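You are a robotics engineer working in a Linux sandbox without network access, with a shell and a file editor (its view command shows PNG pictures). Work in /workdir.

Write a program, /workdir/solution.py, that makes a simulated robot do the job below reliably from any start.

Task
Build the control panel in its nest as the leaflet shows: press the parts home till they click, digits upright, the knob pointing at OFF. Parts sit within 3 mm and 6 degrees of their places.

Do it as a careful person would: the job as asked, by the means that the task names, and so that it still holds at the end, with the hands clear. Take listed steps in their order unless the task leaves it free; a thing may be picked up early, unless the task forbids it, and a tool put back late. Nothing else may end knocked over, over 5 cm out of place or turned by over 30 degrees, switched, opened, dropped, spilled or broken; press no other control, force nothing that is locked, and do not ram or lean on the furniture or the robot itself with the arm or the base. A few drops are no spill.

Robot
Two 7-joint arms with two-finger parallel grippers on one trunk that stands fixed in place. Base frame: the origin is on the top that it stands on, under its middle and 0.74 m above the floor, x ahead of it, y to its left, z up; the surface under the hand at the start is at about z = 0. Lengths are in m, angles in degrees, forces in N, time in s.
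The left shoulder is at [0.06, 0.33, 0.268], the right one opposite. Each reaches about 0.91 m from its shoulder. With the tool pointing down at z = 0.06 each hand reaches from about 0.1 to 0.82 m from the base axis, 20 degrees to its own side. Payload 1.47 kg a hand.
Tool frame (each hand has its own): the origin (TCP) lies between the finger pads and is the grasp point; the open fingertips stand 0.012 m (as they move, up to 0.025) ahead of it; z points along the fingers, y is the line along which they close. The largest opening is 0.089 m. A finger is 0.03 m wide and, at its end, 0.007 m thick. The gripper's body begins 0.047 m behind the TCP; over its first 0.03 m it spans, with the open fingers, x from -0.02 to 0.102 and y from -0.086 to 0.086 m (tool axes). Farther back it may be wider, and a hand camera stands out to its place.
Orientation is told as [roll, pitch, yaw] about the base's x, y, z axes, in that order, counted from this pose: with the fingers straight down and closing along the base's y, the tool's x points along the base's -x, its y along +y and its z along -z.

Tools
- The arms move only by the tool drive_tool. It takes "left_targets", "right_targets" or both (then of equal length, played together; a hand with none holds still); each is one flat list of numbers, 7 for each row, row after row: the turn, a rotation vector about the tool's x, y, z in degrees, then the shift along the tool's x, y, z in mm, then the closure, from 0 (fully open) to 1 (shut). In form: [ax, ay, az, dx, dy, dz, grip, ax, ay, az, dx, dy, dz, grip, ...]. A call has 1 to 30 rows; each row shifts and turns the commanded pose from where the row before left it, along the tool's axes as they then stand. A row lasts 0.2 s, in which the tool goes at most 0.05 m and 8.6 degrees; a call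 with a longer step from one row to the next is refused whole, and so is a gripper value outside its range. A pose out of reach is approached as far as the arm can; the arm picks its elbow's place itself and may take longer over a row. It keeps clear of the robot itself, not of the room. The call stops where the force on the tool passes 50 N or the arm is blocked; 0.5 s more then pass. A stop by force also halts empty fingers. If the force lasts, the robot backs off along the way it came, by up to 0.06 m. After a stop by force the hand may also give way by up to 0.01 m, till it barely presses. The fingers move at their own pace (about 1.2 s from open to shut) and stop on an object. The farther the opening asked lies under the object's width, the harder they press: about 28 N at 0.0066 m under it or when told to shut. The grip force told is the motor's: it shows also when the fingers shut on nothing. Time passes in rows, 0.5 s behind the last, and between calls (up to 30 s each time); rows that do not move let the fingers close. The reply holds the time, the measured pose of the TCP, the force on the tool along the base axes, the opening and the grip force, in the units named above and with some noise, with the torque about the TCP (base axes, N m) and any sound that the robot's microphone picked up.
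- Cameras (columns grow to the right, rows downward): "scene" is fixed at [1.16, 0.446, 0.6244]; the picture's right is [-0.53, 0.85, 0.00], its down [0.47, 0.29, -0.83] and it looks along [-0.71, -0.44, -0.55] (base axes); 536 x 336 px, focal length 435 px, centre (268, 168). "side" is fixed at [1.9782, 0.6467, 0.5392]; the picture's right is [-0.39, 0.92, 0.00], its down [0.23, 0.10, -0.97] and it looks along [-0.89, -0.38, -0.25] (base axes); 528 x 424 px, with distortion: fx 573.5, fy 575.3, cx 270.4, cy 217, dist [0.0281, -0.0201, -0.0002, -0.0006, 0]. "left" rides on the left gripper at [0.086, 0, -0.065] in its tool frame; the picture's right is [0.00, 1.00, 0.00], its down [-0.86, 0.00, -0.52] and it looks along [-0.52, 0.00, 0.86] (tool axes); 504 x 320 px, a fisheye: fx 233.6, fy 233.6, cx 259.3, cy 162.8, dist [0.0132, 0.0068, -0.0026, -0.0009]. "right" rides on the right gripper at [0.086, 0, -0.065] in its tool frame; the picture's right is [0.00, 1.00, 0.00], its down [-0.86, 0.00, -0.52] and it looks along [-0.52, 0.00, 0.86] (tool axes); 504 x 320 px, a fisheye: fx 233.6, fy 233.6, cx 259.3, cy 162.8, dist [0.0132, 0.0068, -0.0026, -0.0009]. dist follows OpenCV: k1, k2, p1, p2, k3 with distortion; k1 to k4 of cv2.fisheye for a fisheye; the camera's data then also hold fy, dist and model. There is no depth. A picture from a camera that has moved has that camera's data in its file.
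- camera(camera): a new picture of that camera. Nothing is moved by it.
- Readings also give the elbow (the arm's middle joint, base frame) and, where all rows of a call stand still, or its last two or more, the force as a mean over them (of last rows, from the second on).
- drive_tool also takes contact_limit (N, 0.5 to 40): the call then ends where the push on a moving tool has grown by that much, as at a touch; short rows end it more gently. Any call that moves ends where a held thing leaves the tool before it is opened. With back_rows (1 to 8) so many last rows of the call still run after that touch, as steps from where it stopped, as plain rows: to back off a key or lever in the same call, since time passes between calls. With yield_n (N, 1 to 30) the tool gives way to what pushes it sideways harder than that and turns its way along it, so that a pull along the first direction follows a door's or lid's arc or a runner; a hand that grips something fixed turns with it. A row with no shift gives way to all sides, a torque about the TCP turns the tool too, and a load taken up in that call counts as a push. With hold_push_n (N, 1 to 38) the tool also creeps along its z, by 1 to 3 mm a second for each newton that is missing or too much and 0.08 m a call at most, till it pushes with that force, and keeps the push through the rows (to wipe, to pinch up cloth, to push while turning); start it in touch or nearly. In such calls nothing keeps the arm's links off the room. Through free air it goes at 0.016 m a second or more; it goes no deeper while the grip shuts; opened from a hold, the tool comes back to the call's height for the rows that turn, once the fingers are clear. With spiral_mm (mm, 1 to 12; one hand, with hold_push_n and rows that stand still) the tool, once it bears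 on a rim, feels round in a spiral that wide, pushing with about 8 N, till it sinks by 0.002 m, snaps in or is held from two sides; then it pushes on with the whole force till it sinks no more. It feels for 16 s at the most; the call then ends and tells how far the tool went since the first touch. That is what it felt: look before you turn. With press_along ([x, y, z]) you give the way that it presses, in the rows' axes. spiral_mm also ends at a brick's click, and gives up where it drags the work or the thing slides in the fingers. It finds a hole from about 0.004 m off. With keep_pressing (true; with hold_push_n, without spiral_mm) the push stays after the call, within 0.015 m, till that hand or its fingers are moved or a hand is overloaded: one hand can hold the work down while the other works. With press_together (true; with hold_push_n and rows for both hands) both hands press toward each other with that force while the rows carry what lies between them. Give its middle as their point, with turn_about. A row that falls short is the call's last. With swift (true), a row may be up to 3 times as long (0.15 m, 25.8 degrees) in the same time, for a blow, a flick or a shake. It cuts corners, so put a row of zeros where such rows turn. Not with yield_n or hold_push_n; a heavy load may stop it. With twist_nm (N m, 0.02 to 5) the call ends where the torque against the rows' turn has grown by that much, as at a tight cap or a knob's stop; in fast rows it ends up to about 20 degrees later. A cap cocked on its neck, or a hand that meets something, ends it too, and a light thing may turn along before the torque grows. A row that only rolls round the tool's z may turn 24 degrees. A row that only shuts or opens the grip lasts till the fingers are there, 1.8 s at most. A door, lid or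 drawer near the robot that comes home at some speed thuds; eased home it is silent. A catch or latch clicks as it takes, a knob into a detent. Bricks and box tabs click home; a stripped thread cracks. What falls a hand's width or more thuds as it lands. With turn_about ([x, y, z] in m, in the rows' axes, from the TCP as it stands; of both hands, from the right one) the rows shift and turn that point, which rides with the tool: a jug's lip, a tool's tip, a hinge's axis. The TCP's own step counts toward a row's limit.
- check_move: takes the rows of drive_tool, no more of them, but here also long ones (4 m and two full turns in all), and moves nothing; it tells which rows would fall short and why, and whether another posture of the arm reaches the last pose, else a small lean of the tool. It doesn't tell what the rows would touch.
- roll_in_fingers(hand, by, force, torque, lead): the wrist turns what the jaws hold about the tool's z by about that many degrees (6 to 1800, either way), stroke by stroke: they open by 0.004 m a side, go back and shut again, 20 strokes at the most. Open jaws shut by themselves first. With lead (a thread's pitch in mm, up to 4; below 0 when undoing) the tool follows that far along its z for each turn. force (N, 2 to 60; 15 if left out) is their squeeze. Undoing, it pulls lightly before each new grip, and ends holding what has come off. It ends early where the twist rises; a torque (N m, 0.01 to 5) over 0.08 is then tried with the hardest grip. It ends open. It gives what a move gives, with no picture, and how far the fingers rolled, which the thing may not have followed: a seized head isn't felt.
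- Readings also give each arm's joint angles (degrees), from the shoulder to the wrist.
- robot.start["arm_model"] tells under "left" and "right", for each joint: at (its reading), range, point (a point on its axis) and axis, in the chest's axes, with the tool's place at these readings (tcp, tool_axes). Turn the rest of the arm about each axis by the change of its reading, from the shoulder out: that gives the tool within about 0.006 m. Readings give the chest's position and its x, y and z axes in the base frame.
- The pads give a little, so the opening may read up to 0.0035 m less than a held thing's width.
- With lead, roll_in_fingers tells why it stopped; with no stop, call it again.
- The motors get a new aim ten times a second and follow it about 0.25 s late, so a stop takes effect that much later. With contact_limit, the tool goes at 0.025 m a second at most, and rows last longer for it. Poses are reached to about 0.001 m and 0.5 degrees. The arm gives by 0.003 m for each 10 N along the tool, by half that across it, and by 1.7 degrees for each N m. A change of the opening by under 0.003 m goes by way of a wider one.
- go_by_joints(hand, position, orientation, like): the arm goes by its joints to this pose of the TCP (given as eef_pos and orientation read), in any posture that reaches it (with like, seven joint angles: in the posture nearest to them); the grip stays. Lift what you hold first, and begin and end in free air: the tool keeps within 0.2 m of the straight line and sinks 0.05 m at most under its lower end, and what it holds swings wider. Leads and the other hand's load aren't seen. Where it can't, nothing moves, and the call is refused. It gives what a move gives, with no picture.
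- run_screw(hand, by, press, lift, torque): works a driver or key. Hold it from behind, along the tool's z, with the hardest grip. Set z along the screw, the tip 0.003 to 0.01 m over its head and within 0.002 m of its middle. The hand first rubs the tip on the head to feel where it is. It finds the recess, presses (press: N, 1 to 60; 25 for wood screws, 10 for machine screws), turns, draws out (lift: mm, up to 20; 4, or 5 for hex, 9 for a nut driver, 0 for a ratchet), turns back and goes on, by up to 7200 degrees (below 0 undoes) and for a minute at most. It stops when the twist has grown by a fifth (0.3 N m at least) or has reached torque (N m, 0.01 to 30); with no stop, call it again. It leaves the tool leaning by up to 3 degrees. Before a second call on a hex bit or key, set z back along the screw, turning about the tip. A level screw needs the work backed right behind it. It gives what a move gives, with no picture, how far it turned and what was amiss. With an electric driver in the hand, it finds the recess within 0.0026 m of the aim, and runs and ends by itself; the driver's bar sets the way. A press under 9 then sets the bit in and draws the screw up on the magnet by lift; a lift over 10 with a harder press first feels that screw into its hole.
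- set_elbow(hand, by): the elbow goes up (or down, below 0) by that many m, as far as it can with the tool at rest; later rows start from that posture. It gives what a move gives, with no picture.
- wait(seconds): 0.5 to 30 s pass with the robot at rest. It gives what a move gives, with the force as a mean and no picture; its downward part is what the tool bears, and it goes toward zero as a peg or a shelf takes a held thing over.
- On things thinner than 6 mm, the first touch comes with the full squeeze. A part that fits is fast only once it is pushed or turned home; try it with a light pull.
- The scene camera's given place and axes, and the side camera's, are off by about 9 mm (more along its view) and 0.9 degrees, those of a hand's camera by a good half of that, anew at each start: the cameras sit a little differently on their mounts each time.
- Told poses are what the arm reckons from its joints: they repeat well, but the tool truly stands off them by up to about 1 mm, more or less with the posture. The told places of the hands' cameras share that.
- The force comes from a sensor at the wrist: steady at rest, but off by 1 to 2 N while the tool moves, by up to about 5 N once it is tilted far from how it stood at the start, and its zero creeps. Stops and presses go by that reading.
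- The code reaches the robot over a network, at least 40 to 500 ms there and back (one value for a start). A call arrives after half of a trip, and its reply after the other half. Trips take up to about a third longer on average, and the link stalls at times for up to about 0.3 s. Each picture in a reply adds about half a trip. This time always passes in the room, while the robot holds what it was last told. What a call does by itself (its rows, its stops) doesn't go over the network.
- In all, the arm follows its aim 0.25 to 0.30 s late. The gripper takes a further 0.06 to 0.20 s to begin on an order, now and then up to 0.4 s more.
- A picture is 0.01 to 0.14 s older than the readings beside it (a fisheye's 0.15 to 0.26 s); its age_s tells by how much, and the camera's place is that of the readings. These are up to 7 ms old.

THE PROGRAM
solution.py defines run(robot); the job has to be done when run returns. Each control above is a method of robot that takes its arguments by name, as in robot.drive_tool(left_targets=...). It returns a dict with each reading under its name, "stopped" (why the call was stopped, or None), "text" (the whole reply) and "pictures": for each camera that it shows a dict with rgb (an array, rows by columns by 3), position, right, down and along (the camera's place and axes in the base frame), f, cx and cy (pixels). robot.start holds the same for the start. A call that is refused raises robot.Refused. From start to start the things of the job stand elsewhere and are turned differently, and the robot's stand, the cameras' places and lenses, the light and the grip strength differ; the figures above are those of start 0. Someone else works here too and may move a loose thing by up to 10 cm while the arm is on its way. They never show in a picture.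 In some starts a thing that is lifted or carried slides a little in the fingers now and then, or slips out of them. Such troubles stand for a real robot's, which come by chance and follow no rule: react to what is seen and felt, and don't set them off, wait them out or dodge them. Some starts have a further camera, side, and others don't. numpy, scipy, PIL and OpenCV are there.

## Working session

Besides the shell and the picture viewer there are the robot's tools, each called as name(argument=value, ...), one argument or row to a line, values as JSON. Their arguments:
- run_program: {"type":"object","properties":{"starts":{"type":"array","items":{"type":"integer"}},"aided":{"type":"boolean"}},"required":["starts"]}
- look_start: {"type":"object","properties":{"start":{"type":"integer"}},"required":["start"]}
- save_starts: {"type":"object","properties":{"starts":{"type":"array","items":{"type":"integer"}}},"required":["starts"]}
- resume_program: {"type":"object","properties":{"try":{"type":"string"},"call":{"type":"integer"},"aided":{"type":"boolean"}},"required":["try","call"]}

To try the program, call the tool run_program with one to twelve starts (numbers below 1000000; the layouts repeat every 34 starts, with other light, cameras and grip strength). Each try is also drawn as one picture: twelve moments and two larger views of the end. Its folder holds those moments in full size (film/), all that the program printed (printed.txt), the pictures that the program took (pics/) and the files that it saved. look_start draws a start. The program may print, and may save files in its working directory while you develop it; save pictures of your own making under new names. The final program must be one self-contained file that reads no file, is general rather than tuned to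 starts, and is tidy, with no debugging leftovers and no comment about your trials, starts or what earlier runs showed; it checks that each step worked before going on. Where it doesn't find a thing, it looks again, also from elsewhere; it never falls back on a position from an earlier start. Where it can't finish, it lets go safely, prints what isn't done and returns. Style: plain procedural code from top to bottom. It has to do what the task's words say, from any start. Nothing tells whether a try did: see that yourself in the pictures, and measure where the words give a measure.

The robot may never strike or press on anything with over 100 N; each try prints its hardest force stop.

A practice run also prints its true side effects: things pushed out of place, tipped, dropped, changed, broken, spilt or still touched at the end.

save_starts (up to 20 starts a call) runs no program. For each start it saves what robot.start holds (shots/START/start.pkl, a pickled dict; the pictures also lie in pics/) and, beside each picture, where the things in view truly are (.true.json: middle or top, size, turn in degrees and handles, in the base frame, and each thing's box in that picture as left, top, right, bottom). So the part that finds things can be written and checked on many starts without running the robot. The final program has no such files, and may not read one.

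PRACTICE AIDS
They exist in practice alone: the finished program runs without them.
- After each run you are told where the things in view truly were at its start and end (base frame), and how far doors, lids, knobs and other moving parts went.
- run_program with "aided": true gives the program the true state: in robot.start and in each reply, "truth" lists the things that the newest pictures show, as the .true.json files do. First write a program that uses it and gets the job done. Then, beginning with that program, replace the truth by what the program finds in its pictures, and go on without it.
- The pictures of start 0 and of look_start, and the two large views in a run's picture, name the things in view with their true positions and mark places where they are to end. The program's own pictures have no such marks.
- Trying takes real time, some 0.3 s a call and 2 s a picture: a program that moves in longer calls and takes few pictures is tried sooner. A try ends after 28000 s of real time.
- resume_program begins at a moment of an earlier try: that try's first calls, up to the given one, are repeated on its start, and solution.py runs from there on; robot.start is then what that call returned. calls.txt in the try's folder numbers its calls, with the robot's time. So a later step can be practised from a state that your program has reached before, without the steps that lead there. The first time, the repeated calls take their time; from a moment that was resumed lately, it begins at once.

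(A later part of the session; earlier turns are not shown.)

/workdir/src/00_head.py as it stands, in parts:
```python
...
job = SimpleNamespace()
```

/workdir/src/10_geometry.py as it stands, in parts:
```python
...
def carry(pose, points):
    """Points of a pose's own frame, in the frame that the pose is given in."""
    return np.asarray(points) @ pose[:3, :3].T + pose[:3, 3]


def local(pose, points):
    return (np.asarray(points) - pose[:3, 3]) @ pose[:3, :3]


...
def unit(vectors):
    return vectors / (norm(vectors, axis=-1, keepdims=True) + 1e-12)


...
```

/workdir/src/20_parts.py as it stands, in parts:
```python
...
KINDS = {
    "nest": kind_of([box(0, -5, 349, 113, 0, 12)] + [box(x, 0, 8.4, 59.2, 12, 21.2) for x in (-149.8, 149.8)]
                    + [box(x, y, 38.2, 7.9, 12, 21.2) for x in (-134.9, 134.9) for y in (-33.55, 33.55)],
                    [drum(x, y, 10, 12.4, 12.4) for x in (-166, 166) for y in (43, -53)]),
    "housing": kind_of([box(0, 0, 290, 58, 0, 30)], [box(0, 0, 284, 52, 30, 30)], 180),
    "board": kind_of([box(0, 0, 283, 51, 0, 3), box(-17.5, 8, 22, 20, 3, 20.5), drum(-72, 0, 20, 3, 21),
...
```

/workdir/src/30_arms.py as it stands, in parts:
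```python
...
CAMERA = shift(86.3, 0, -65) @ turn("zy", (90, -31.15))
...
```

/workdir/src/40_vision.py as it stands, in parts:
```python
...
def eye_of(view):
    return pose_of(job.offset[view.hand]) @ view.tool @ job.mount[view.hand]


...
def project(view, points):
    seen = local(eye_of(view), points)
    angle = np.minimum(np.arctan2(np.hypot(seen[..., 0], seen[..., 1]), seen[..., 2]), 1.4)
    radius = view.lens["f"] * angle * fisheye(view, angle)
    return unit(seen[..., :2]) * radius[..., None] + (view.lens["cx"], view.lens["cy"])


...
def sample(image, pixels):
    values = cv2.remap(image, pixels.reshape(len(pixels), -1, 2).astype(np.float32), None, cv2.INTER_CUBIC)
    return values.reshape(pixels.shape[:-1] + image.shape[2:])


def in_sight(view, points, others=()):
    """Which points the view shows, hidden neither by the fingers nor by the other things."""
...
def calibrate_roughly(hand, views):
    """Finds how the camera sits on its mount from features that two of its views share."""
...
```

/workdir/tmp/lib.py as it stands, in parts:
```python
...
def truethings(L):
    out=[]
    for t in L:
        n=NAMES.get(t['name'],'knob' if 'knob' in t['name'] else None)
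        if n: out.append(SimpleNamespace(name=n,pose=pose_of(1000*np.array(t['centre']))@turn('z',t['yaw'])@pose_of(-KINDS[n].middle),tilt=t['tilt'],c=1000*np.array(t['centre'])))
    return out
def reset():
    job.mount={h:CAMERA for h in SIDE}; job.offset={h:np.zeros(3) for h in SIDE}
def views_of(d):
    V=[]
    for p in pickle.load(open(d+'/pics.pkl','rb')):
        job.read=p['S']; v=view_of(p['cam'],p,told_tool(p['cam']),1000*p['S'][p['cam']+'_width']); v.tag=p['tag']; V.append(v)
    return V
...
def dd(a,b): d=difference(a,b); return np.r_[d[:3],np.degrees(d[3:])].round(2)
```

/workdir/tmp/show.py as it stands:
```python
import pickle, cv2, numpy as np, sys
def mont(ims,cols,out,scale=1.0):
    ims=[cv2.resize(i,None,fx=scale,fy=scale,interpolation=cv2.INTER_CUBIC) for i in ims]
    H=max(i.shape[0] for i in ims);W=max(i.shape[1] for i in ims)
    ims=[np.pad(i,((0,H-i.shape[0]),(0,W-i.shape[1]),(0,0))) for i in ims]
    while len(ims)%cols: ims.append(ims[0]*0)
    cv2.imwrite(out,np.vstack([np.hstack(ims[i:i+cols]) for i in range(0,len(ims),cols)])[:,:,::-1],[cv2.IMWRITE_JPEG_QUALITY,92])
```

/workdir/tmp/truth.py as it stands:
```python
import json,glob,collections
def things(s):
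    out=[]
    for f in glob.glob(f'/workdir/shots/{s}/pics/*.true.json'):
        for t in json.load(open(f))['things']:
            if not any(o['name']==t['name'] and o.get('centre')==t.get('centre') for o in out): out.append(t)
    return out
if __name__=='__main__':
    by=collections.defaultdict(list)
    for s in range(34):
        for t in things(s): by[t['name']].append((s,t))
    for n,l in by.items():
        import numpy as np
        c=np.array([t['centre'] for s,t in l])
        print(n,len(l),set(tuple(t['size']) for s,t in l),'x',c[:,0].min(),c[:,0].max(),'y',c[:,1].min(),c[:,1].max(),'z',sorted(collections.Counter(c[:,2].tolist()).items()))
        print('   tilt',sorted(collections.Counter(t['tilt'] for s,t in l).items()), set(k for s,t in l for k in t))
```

View /workdir/tmp/a.jpg

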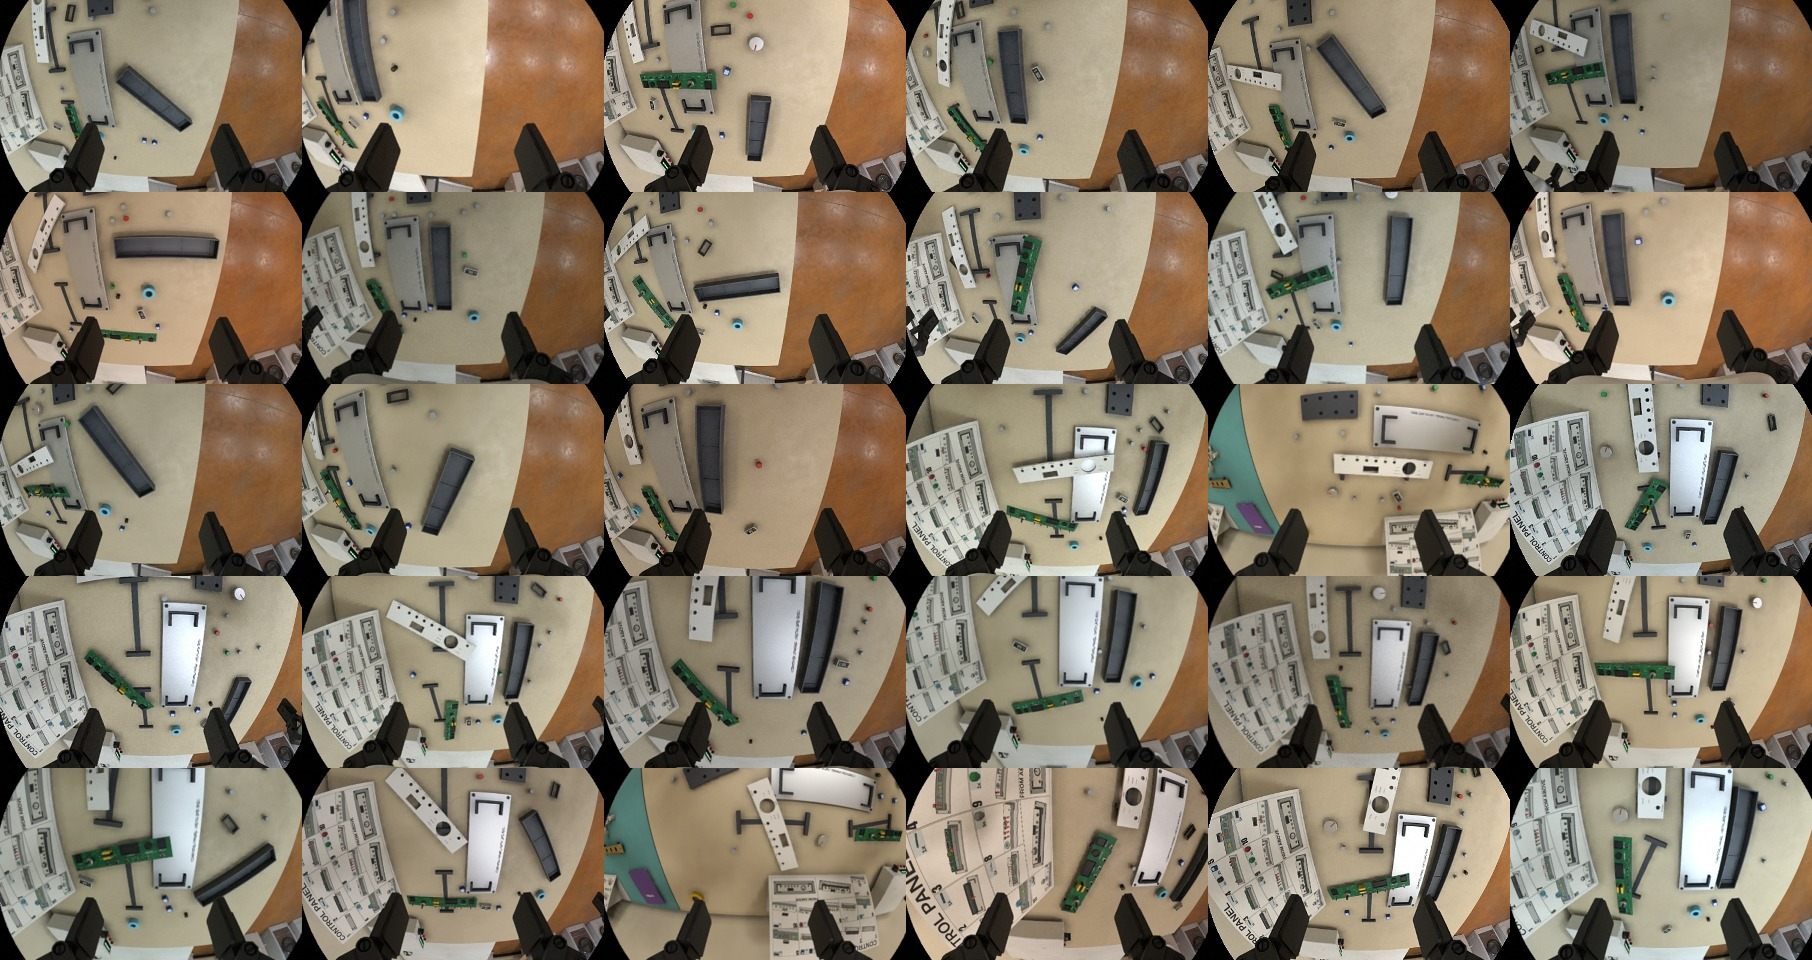

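```bash
cd /workdir && cat > tmp/t.py <<'EOF'
exec(open('tmp/lib.py').read())
def tones_of(rgb):
    red, green, blue = np.log(cv2.GaussianBlur(rgb, None, 0.7) + 12).transpose(2, 0, 1)
    tone = np.dstack([green, red - green, blue - green])
    small, table = tone[2::4, 2::4], np.float32([5.1, 0.08, -0.2])
    for spread in (3, 2, 1.5, 1, 1, 1):
        weight = np.exp(-(((small - table) / np.float32([0.4, 0.03*spread, 0.03*spread])) ** 2).sum(-1, keepdims=True))
        table = (weight * small).sum((0, 1)) / weight.sum()
    near = (cv2.GaussianBlur(weight * small, None, 5) + 0.02 * table) / (cv2.GaussianBlur(weight, None, 5)[..., None] + 0.02)
    return tone - cv2.resize(near, tone.shape[1::-1]),table
import collections
C=collections.defaultdict(list); ims=[]
for d,s in (('runs/008_start11',11),('runs/004_start14',14),('runs/005_start20',20),('runs/006_start0',0),('runs/007_start26',26),('runs/007_start21',21)):
    reset(); V=[v for v in views_of(d) if v.tag not in('fing','other')]
    for h in {v.hand for v in V}: calibrate_roughly(h,[v for v in V if v.hand==h][:12]); print(h,dd(CAMERA,job.mount[h]))
    T=[t for t in truethings(TR.things(s))]
    for i,v in enumerate(V):
        tone,tb=tones_of(v.rgb)
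        if i in(3,len(V)-3): ims.append(np.clip(128+np.dstack([tone[...,0]*90+tone[...,1]*500,tone[...,0]*90,tone[...,0]*90+tone[...,2]*500]),0,255).astype('u1'))
        for t in T:
            if t.tilt or (s==14 and t.name=='display'): continue
            K=KINDS[t.name]; H=K.size[2]
            pts={'top':{'ring':(16,0,26),'window':(0,11.5,11),'fascia':(0,5,15),'board':(0,-2,3),'housing':(0,0,15),'display':(14,3,20)}.get(t.name,(0,0,H))}
            e=local(t.pose,eye_of(v)[:3,3])
            if K.size[0]<100 and norm(e[:2])>0.7*e[2]: pts['side']=np.r_[unit(e[:2])*K.size[1]/2,H*0.6]
            for k,p in pts.items():
                P=carry(t.pose,[p])
                if norm(e)<330 and in_sight(v,P,[o for o in T if o is not t])[0]: C[t.name,k].append(sample(tone,project(v,P))[0])
for k,c in sorted(C.items()): print(k,len(c),*np.percentile(c,[10,50,90],axis=0).T)
mont(ims,4,'tmp/a.jpg',0.9)
EOF
python tmp/t.py
```

```text
left [ 1.91 -0.18 -2.67 -0.13 -0.9   0.12]
right [-4.24  0.82  1.16 -0.45 -0.22  0.14]Traceback (most recent call last):
  File "/workdir/tmp/t.py", line 14, in <module>
    reset(); V=[v for v in views_of(d) if v.tag not in('fing','other')]
                           ~~~~~~~~^^^
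  File "<string>", line 19, in views_of
KeyError: 'S'
```

View /workdir/tmp/a.jpg

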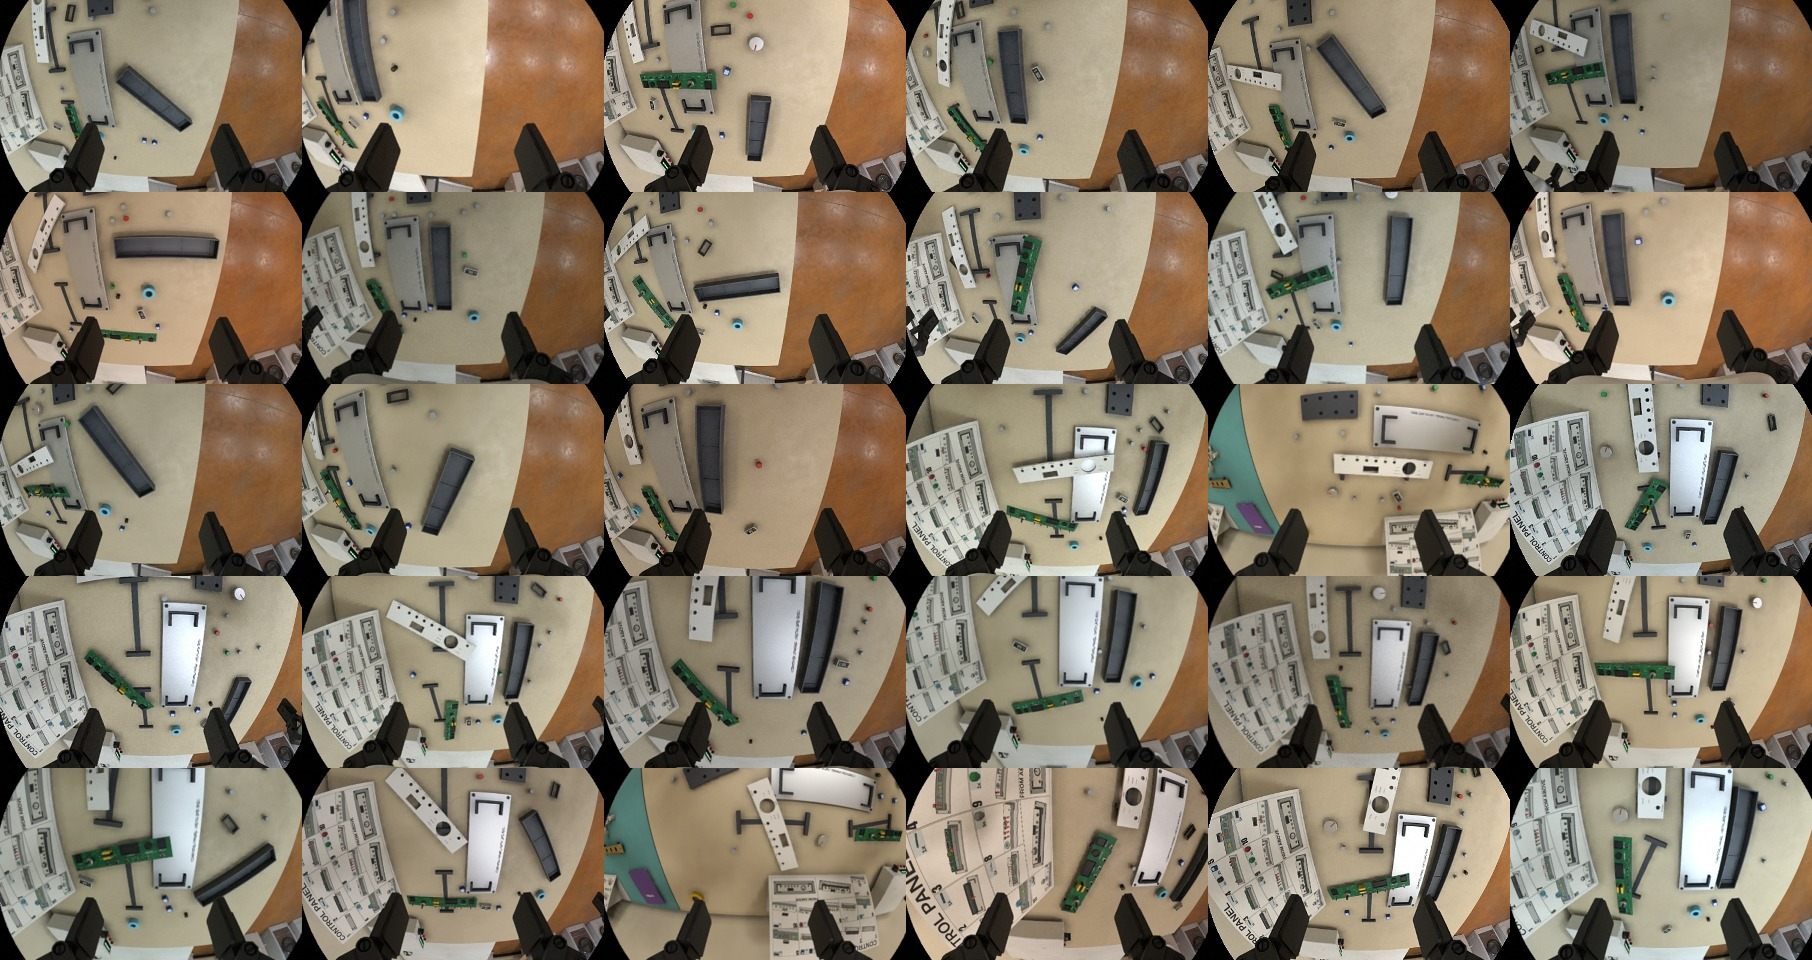

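```bash
cd /workdir; ls; ls src tmp runs
```

```text
pics
runs
shots
solution.py
src
start0
tmp
runs:
003_start0
004_start14
005_start20
006_start0
007_start10
007_start21
007_start26
008_start11
009_start11
010_start11
011_start11
012_start11
013_start11
014_start11
015_start11
016_start11

src:
00_head.py
10_geometry.py
20_parts.py
30_arms.py
35_gripper.py
40_vision.py
60_moves.py
explore_base.py
xbase.py

tmp:
a.jpg
arm.py
b.jpg
c.jpg
cal1.py
cam.py
e1.py
e2.py
e3.py
far.py
job.pkl
kin.py
lib.py
m0.jpg
m12.jpg
m18.jpg
m24.jpg
m30.jpg
m6.jpg
meas.py
mk.sh
mont.py
o0.jpg
o1.jpg
o2.jpg
ortho.py
s0_left.png
s0_right.png
s0_scene.png
s0_side.png
show.py
t.py
truth.py
v14.pkl
vw.py
```

```bash
cd /workdir; cat src/00_head.py src/10_geometry.py src/20_parts.py src/30_arms.py src/35_gripper.py
```

```text
"""Builds the control panel in its nest, step by step as the leaflet shows.

Lengths are in mm and angles in degrees. A pose is a 4 x 4 matrix in the base frame.
"""
from itertools import combinations, product
from types import SimpleNamespace

import cv2
import numpy as np
from numpy.linalg import inv, norm
from scipy import ndimage
from scipy.optimize import least_squares
from scipy.spatial.transform import Rotation

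# The robot, its newest readings and all that is known of the bench.
job = SimpleNamespace()


# ------------------------------------------------------------------ geometry

def turn(axes, degrees):
    """A pose that is a pure turn about the named axes."""
    return pose_of(rotation=Rotation.from_euler(axes, degrees, degrees=True).as_matrix())


def shift(x=0.0, y=0.0, z=0.0):
    return pose_of((x, y, z))


def pose_of(position=(0.0, 0.0, 0.0), rotation=np.eye(3)):
    pose = np.eye(4)
    pose[:3, :3], pose[:3, 3] = rotation[:3, :3], position
    return pose


def carry(pose, points):
    """Points of a pose's own frame, in the frame that the pose is given in."""
    return np.asarray(points) @ pose[:3, :3].T + pose[:3, 3]


def local(pose, points):
    return (np.asarray(points) - pose[:3, 3]) @ pose[:3, :3]


def nudged(pose, step):
    """The pose shifted by step[:3] and turned on the spot by the rotation vector step[3:]."""
    return pose_of(pose[:3, 3] + step[:3], Rotation.from_rotvec(step[3:]).as_matrix() @ pose[:3, :3])


def difference(a, b):
    """The step that takes pose a to pose b."""
    return np.r_[b[:3, 3] - a[:3, 3], Rotation.from_matrix(b[:3, :3] @ a[:3, :3].T).as_rotvec()]


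def yaw_of(pose):
    return np.degrees(np.arctan2(pose[1, 0], pose[0, 0]))


def tilt_of(pose):
    return np.degrees(np.arccos(np.clip(pose[2, 2], -1, 1)))


def wrapped(degrees, period=360.0):
    return (degrees + period / 2) % period - period / 2


def unit(vectors):
    return vectors / (norm(vectors, axis=-1, keepdims=True) + 1e-12)


def box(x, y, length, width, bottom, top):
    """A solid is (is it round, centre, half sizes), upright in its thing's frame."""
    return False, np.array([x, y, (bottom + top) / 2]), np.array([length, width, top - bottom]) / 2


def drum(x, y, diameter, bottom, top):
    return (True,) + box(x, y, diameter, diameter, bottom, top)[1:]


def gap_to(solids, points):
    """Signed distance from each point to the nearest of the solids."""
    gap = np.full(points.shape[:-1], np.inf)
    for is_round, centre, half in solids:
        off = np.abs(points - centre)
        over = off - half
        if is_round:
            over = np.stack([np.hypot(off[..., 0], off[..., 1]) - half[0], over[..., 2]], -1)
        gap = np.minimum(gap, norm(np.maximum(over, 0), axis=-1) + np.minimum(over.max(-1), 0))
    return gap


def hidden_by(solids, eye, points, grow):
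    """Which of the points lie behind the solids, grown by so much, as seen from the eye."""
    hidden = np.zeros(len(points), bool)
    ray = points - eye + 1e-7
    for is_round, centre, half in solids:
        start, half = eye - centre, half + grow
        a, b = (-half - start) / ray, (half - start) / ray
        enter, leave = np.minimum(a, b).max(1), np.maximum(a, b).min(1)
        if is_round:
            square, along = (ray[:, :2] ** 2).sum(1), ray[:, :2] @ start[:2]
            root = np.sqrt(np.maximum(along ** 2 - square * (start[:2] @ start[:2] - half[0] ** 2), 0))
            enter = np.maximum(enter, (-along - root) / square)
            leave = np.minimum(leave, (-along + root) / square)
        hidden |= np.maximum(enter, 0) < np.minimum(leave, 1)
    return hidden


def edges_of(solids, spacing):
    """Points along the solids' edges, and the edges' directions there. A flat solid is one outline."""
    points, directions = [], []
    for is_round, centre, half in solids:
        levels = (-half[2], half[2]) if half[2] else (0.0,)
        if is_round:
            angle = np.linspace(0, 2 * np.pi, max(12, int(2 * np.pi * half[0] / spacing)), endpoint=False)
            for z in levels:
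                points.append(centre + np.c_[half[0] * np.cos(angle), half[0] * np.sin(angle), 0 * angle + z])
                directions.append(np.c_[-np.sin(angle), np.cos(angle), 0 * angle])
            continue
        for axis in range(3 if half[2] > 2 else 2):
            count = max(3, int(2 * half[axis] / spacing))
            spans = [(-half[0], half[0]), (-half[1], half[1]), levels]
            spans[axis] = np.linspace(-half[axis], half[axis], count + 2)[1:-1]
            points.append(centre + np.array(list(product(*spans))))
            directions.append(np.tile(np.eye(3)[axis], (len(points[-1]), 1)))
    return np.vstack(points), np.vstack(directions)


def flanks_of(solids, eye):
    """Points on the two lines where each round solid's wall turns away from the eye."""
    points = [np.zeros((0, 3))]
    for is_round, centre, half in solids:
        away = eye[:2] - centre[:2]
        if is_round and half[2] > 2 and norm(away) > 2 * half[0]:
            heights = np.linspace(-half[2], half[2], int(1.3 * half[2]) + 2)[1:-1]
            for side in (-1, 1):
                angle = np.arctan2(away[1], away[0]) + side * np.arccos(half[0] / norm(away))
                points.append([centre + (half[0] * np.cos(angle), half[0] * np.sin(angle), z) for z in heights])
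    return np.vstack(points)


# ------------------------------------------------------------------ the things on the bench
# A thing's frame has its origin under its middle. Seen from the panel's front, x is to the right.

def kind_of(solids, outlines=(), period=360, **more):
    """Outlines are flat edges on the solids. The period is the turn after which the thing looks the same."""
    corners = np.array([centre + sign * half for _, centre, half in solids for sign in (-1, 1)])
    size = np.ptp(corners, axis=0)
    return SimpleNamespace(solids=solids, size=size, middle=corners.min(0) + size / 2, period=period, **more,
                           edges=edges_of([*solids, *outlines], 3.0 if size[0] > 100 else 1.5))


def button(diameter):
    return kind_of([drum(0, 0, diameter, 7, 18), drum(0, 0, 8.6, 0, 7)], period=0)


def rack(width, height):
    return kind_of([box(x, 0, 12, width, 0, height) for x in (-97, 97)] + [box(0, 0, 182, 16, 0, 3)], period=180)


BUTTON_XS = (-24, 2, 28, 54, 80, 118, -120)
KINDS = {
    "nest": kind_of([box(0, -5, 349, 113, 0, 12)] + [box(x, 0, 8.4, 59.2, 12, 21.2) for x in (-149.8, 149.8)]
                    + [box(x, y, 38.2, 7.9, 12, 21.2) for x in (-134.9, 134.9) for y in (-33.55, 33.55)],
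                    [drum(x, y, 10, 12.4, 12.4) for x in (-166, 166) for y in (43, -53)]),
    "housing": kind_of([box(0, 0, 290, 58, 0, 30)], [box(0, 0, 284, 52, 30, 30)], 180),
    "board": kind_of([box(0, 0, 283, 51, 0, 3), box(-17.5, 8, 22, 20, 3, 20.5), drum(-72, 0, 20, 3, 21),
                      drum(-72, 0, 6, 21, 41), box(-118, 11, 20.8, 23, 3, 8.5), box(120, 11, 20.8, 23, 3, 8.5),
                      drum(88, 11, 19, 3, 8.5), box(40, 11, 49, 25, 3, 8.5)]),
    "fascia": kind_of([box(0, 0, 290, 58, 6, 12)],
                      [drum(-72, 0, 42.6, 12, 12), box(40, 11, 44.6, 20.6, 12, 12)]
                      + [drum(x, -16, 9.3, 12, 12) for x in BUTTON_XS]),
    "tray": kind_of([box(0, 0, 150, 70, 0, 12.5)], period=180),
    "high rack": rack(70, 16),
    "low rack": rack(60, 12),
    "buzzer": kind_of([drum(0, 0, 14, 0, 17)], period=0),
    "relay": kind_of([box(0, 0, 16, 18, 0, 17)], [box(0, 0, 11.5, 12.5, 17, 17)], 180),
    "display": kind_of([box(0, 0, 44, 20, 0, 20)], [box(0, 0, 41, 17, 20, 20)]),
    "ring": kind_of([drum(0, 0, 42, 0, 26)], [drum(0, 0, 21, 26, 26)], 0),
    "grey button": button(14),
    "green button": button(15),
    "red button": button(14),
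    "window": kind_of([box(0, 0, 50, 26, 4, 11), box(0, 0, 44, 20, 0, 4)], [box(0, 0, 42.7, 19, 11, 11)], 180),
    "knob": kind_of([drum(0, 0, 35, 0, 20)], [box(0, 10.5, 2.5, 13, 20, 20)]),
}


# ------------------------------------------------------------------ the arms

SIDE = {"left": 1, "right": -1}
OTHER = {"left": "right", "right": "left"}
SHOULDER = {hand: np.array([60.0, 330.0 * side, 267.9]) for hand, side in SIDE.items()}
SIGNS = {hand: np.array([-side, 1] * 3 + [-side]) for hand, side in SIDE.items()}
LINKS = np.array([(0, 0, 0), (0, 0, 0), (0, 0, 293), (52.5, 0, 0), (-77.5, 0, 342.5), (0, 0, 0), (-76, 0, 97)])
FLANGE = shift(z=149.8) @ turn("z", 180)
JOINT_RANGE = np.array([(-175, -116, -175, -3, -175, -95, -175), (175, 118, 175, 181, 175, 178, 175)])
DOWN = turn("y", 180)
WIDEST = 88.8
CAMERA = shift(86.3, 0, -65) @ turn("zy", (90, -31.15))


def link_poses(hand, joints):
    """For each row of joint angles the poses of the seven links and, last, of the tool."""
    angles = np.radians(np.atleast_2d(joints) * SIGNS[hand])
    pose, poses = pose_of(SHOULDER[hand]), []
    for index, link in enumerate(LINKS):
        a, b = (2, 0) if index % 2 else (0, 1)
        step = np.tile(pose_of(link), (len(angles), 1, 1))
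        step[:, a, a] = step[:, b, b] = np.cos(angles[:, index])
        step[:, b, a] = np.sin(angles[:, index])
        step[:, a, b] = -step[:, b, a]
        pose = pose @ step
        poses.append(pose)
    return np.stack(poses + [pose @ FLANGE], 1)


def in_range(joints, margin):
    return np.all((joints > JOINT_RANGE[0] + margin) & (joints < JOINT_RANGE[1] - margin), -1)


def awkwardness(joints):
    """Least with the elbow straight above the line from shoulder to wrist and no joint near its end."""
    return ((joints[..., 2] / 60) ** 2 + (joints[..., 4] / 90) ** 2 + np.maximum(joints[..., 3] - 160, 0) / 8
            + np.maximum(np.abs(joints[..., 6]) - 150, 0) / 10 + np.maximum(45 - joints[..., 3], 0) / 15)


def postures(hand, tool):
    """Joint angles that put the tool at this pose, the easiest first. The wrist's place round the tool is free."""
    swing = np.radians([0] + [side * angle for angle in (5, 12, 20, 30, 45, 60, 80, 100) for side in (1, -1)])[:, None]
    z7 = tool[:3, 2]
    behind = tool[:3, 3] - (FLANGE[2, 3] + LINKS[6, 2]) * z7 - SHOULDER[hand]
    inward = unit(np.cross((-behind[1], behind[0], 0), z7))
    x6 = np.cos(swing) * inward + np.sin(swing) * np.cross(z7, inward)
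    y6 = np.cross(z7, x6)
    wrist = behind - LINKS[6, 0] * x6
    upper, fore = LINKS[2, 2] + 1j * LINKS[3, 0], LINKS[4, 2] + 1j * LINKS[4, 0]
    bend = ((wrist ** 2).sum(1) - abs(upper) ** 2 - abs(fore) ** 2) / (2 * abs(upper * fore))
    q4 = np.arccos(np.clip(bend, -1, 1)) + np.angle(upper / fore)
    lean = np.angle(fore + upper * np.exp(-1j * q4))[:, None]
    line = unit(wrist)
    along = (y6 * line).sum(1, keepdims=True)
    across = unit(y6 - along * line)
    share = -along / np.tan(lean) / np.sqrt(1 - along ** 2 + 1e-12)
    aside = share * across + np.sqrt(np.maximum(1 - share ** 2, 0)) * np.cross(line, across)
    z4, x4 = np.cos(lean) * line + np.sin(lean) * aside, np.sin(lean) * line - np.cos(lean) * aside
    y4 = np.cross(z4, x4)
    z3 = np.cos(q4)[:, None] * z4 - np.sin(q4)[:, None] * x4
    x3 = np.cross(y4, z3)
    q3 = np.arctan(-y4[:, 2] / (x3[:, 2] + 1e-9))
    y2 = np.sin(q3)[:, None] * x3 + np.cos(q3)[:, None] * y4
    q1 = np.arctan2(-y2[:, 0], y2[:, 1])
    q2 = np.arctan2(z3[:, 0] * np.cos(q1) + z3[:, 1] * np.sin(q1), z3[:, 2])
    q5 = np.arctan2(-(y6 * x4).sum(1), (y6 * y4).sum(1))
    q6 = np.arctan2(np.cross(y6, z4) @ z7, z4 @ z7)
    q7 = np.arctan2(-y6 @ tool[:3, 0], -x6 @ tool[:3, 0])
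    joints = np.degrees(np.c_[q1, q2, q3, q4, q5, q6, q7]) * SIGNS[hand]
    joints = joints[(np.abs(bend) < 0.998) & (np.abs(share[:, 0]) < 1) & in_range(joints, 4)]
    return joints[np.argsort(awkwardness(joints))]


def finger_tip(opening):
    """How far the fingertips stand ahead of the TCP."""
    return np.sqrt(55 ** 2 - (35.5 - (WIDEST - opening) / 2) ** 2) - 30


def gripper_solids(opening):
    """Fingers, links, body and camera in the tool's frame."""
    tip = finger_tip(opening)
    finger = [(30, 0, 7, 43, 0), (16, 7, 12, 43, 7), (20, 0, 22, 55, 38), (24, 0, 34, 70, 52)]
    return [box(0, side * (opening + inner + outer) / 2, width, outer - inner, tip - back, tip - front)
            for width, inner, outer, back, front in finger for side in (-1, 1)] + [
        box(0, 0, 42, 100, -110, -47), box(0, 0, 76, 100, -150, -72),
        box(-42, 0, 26, 60, -122, -72), box(70, 0, 76, 28, -100, -55)]
```

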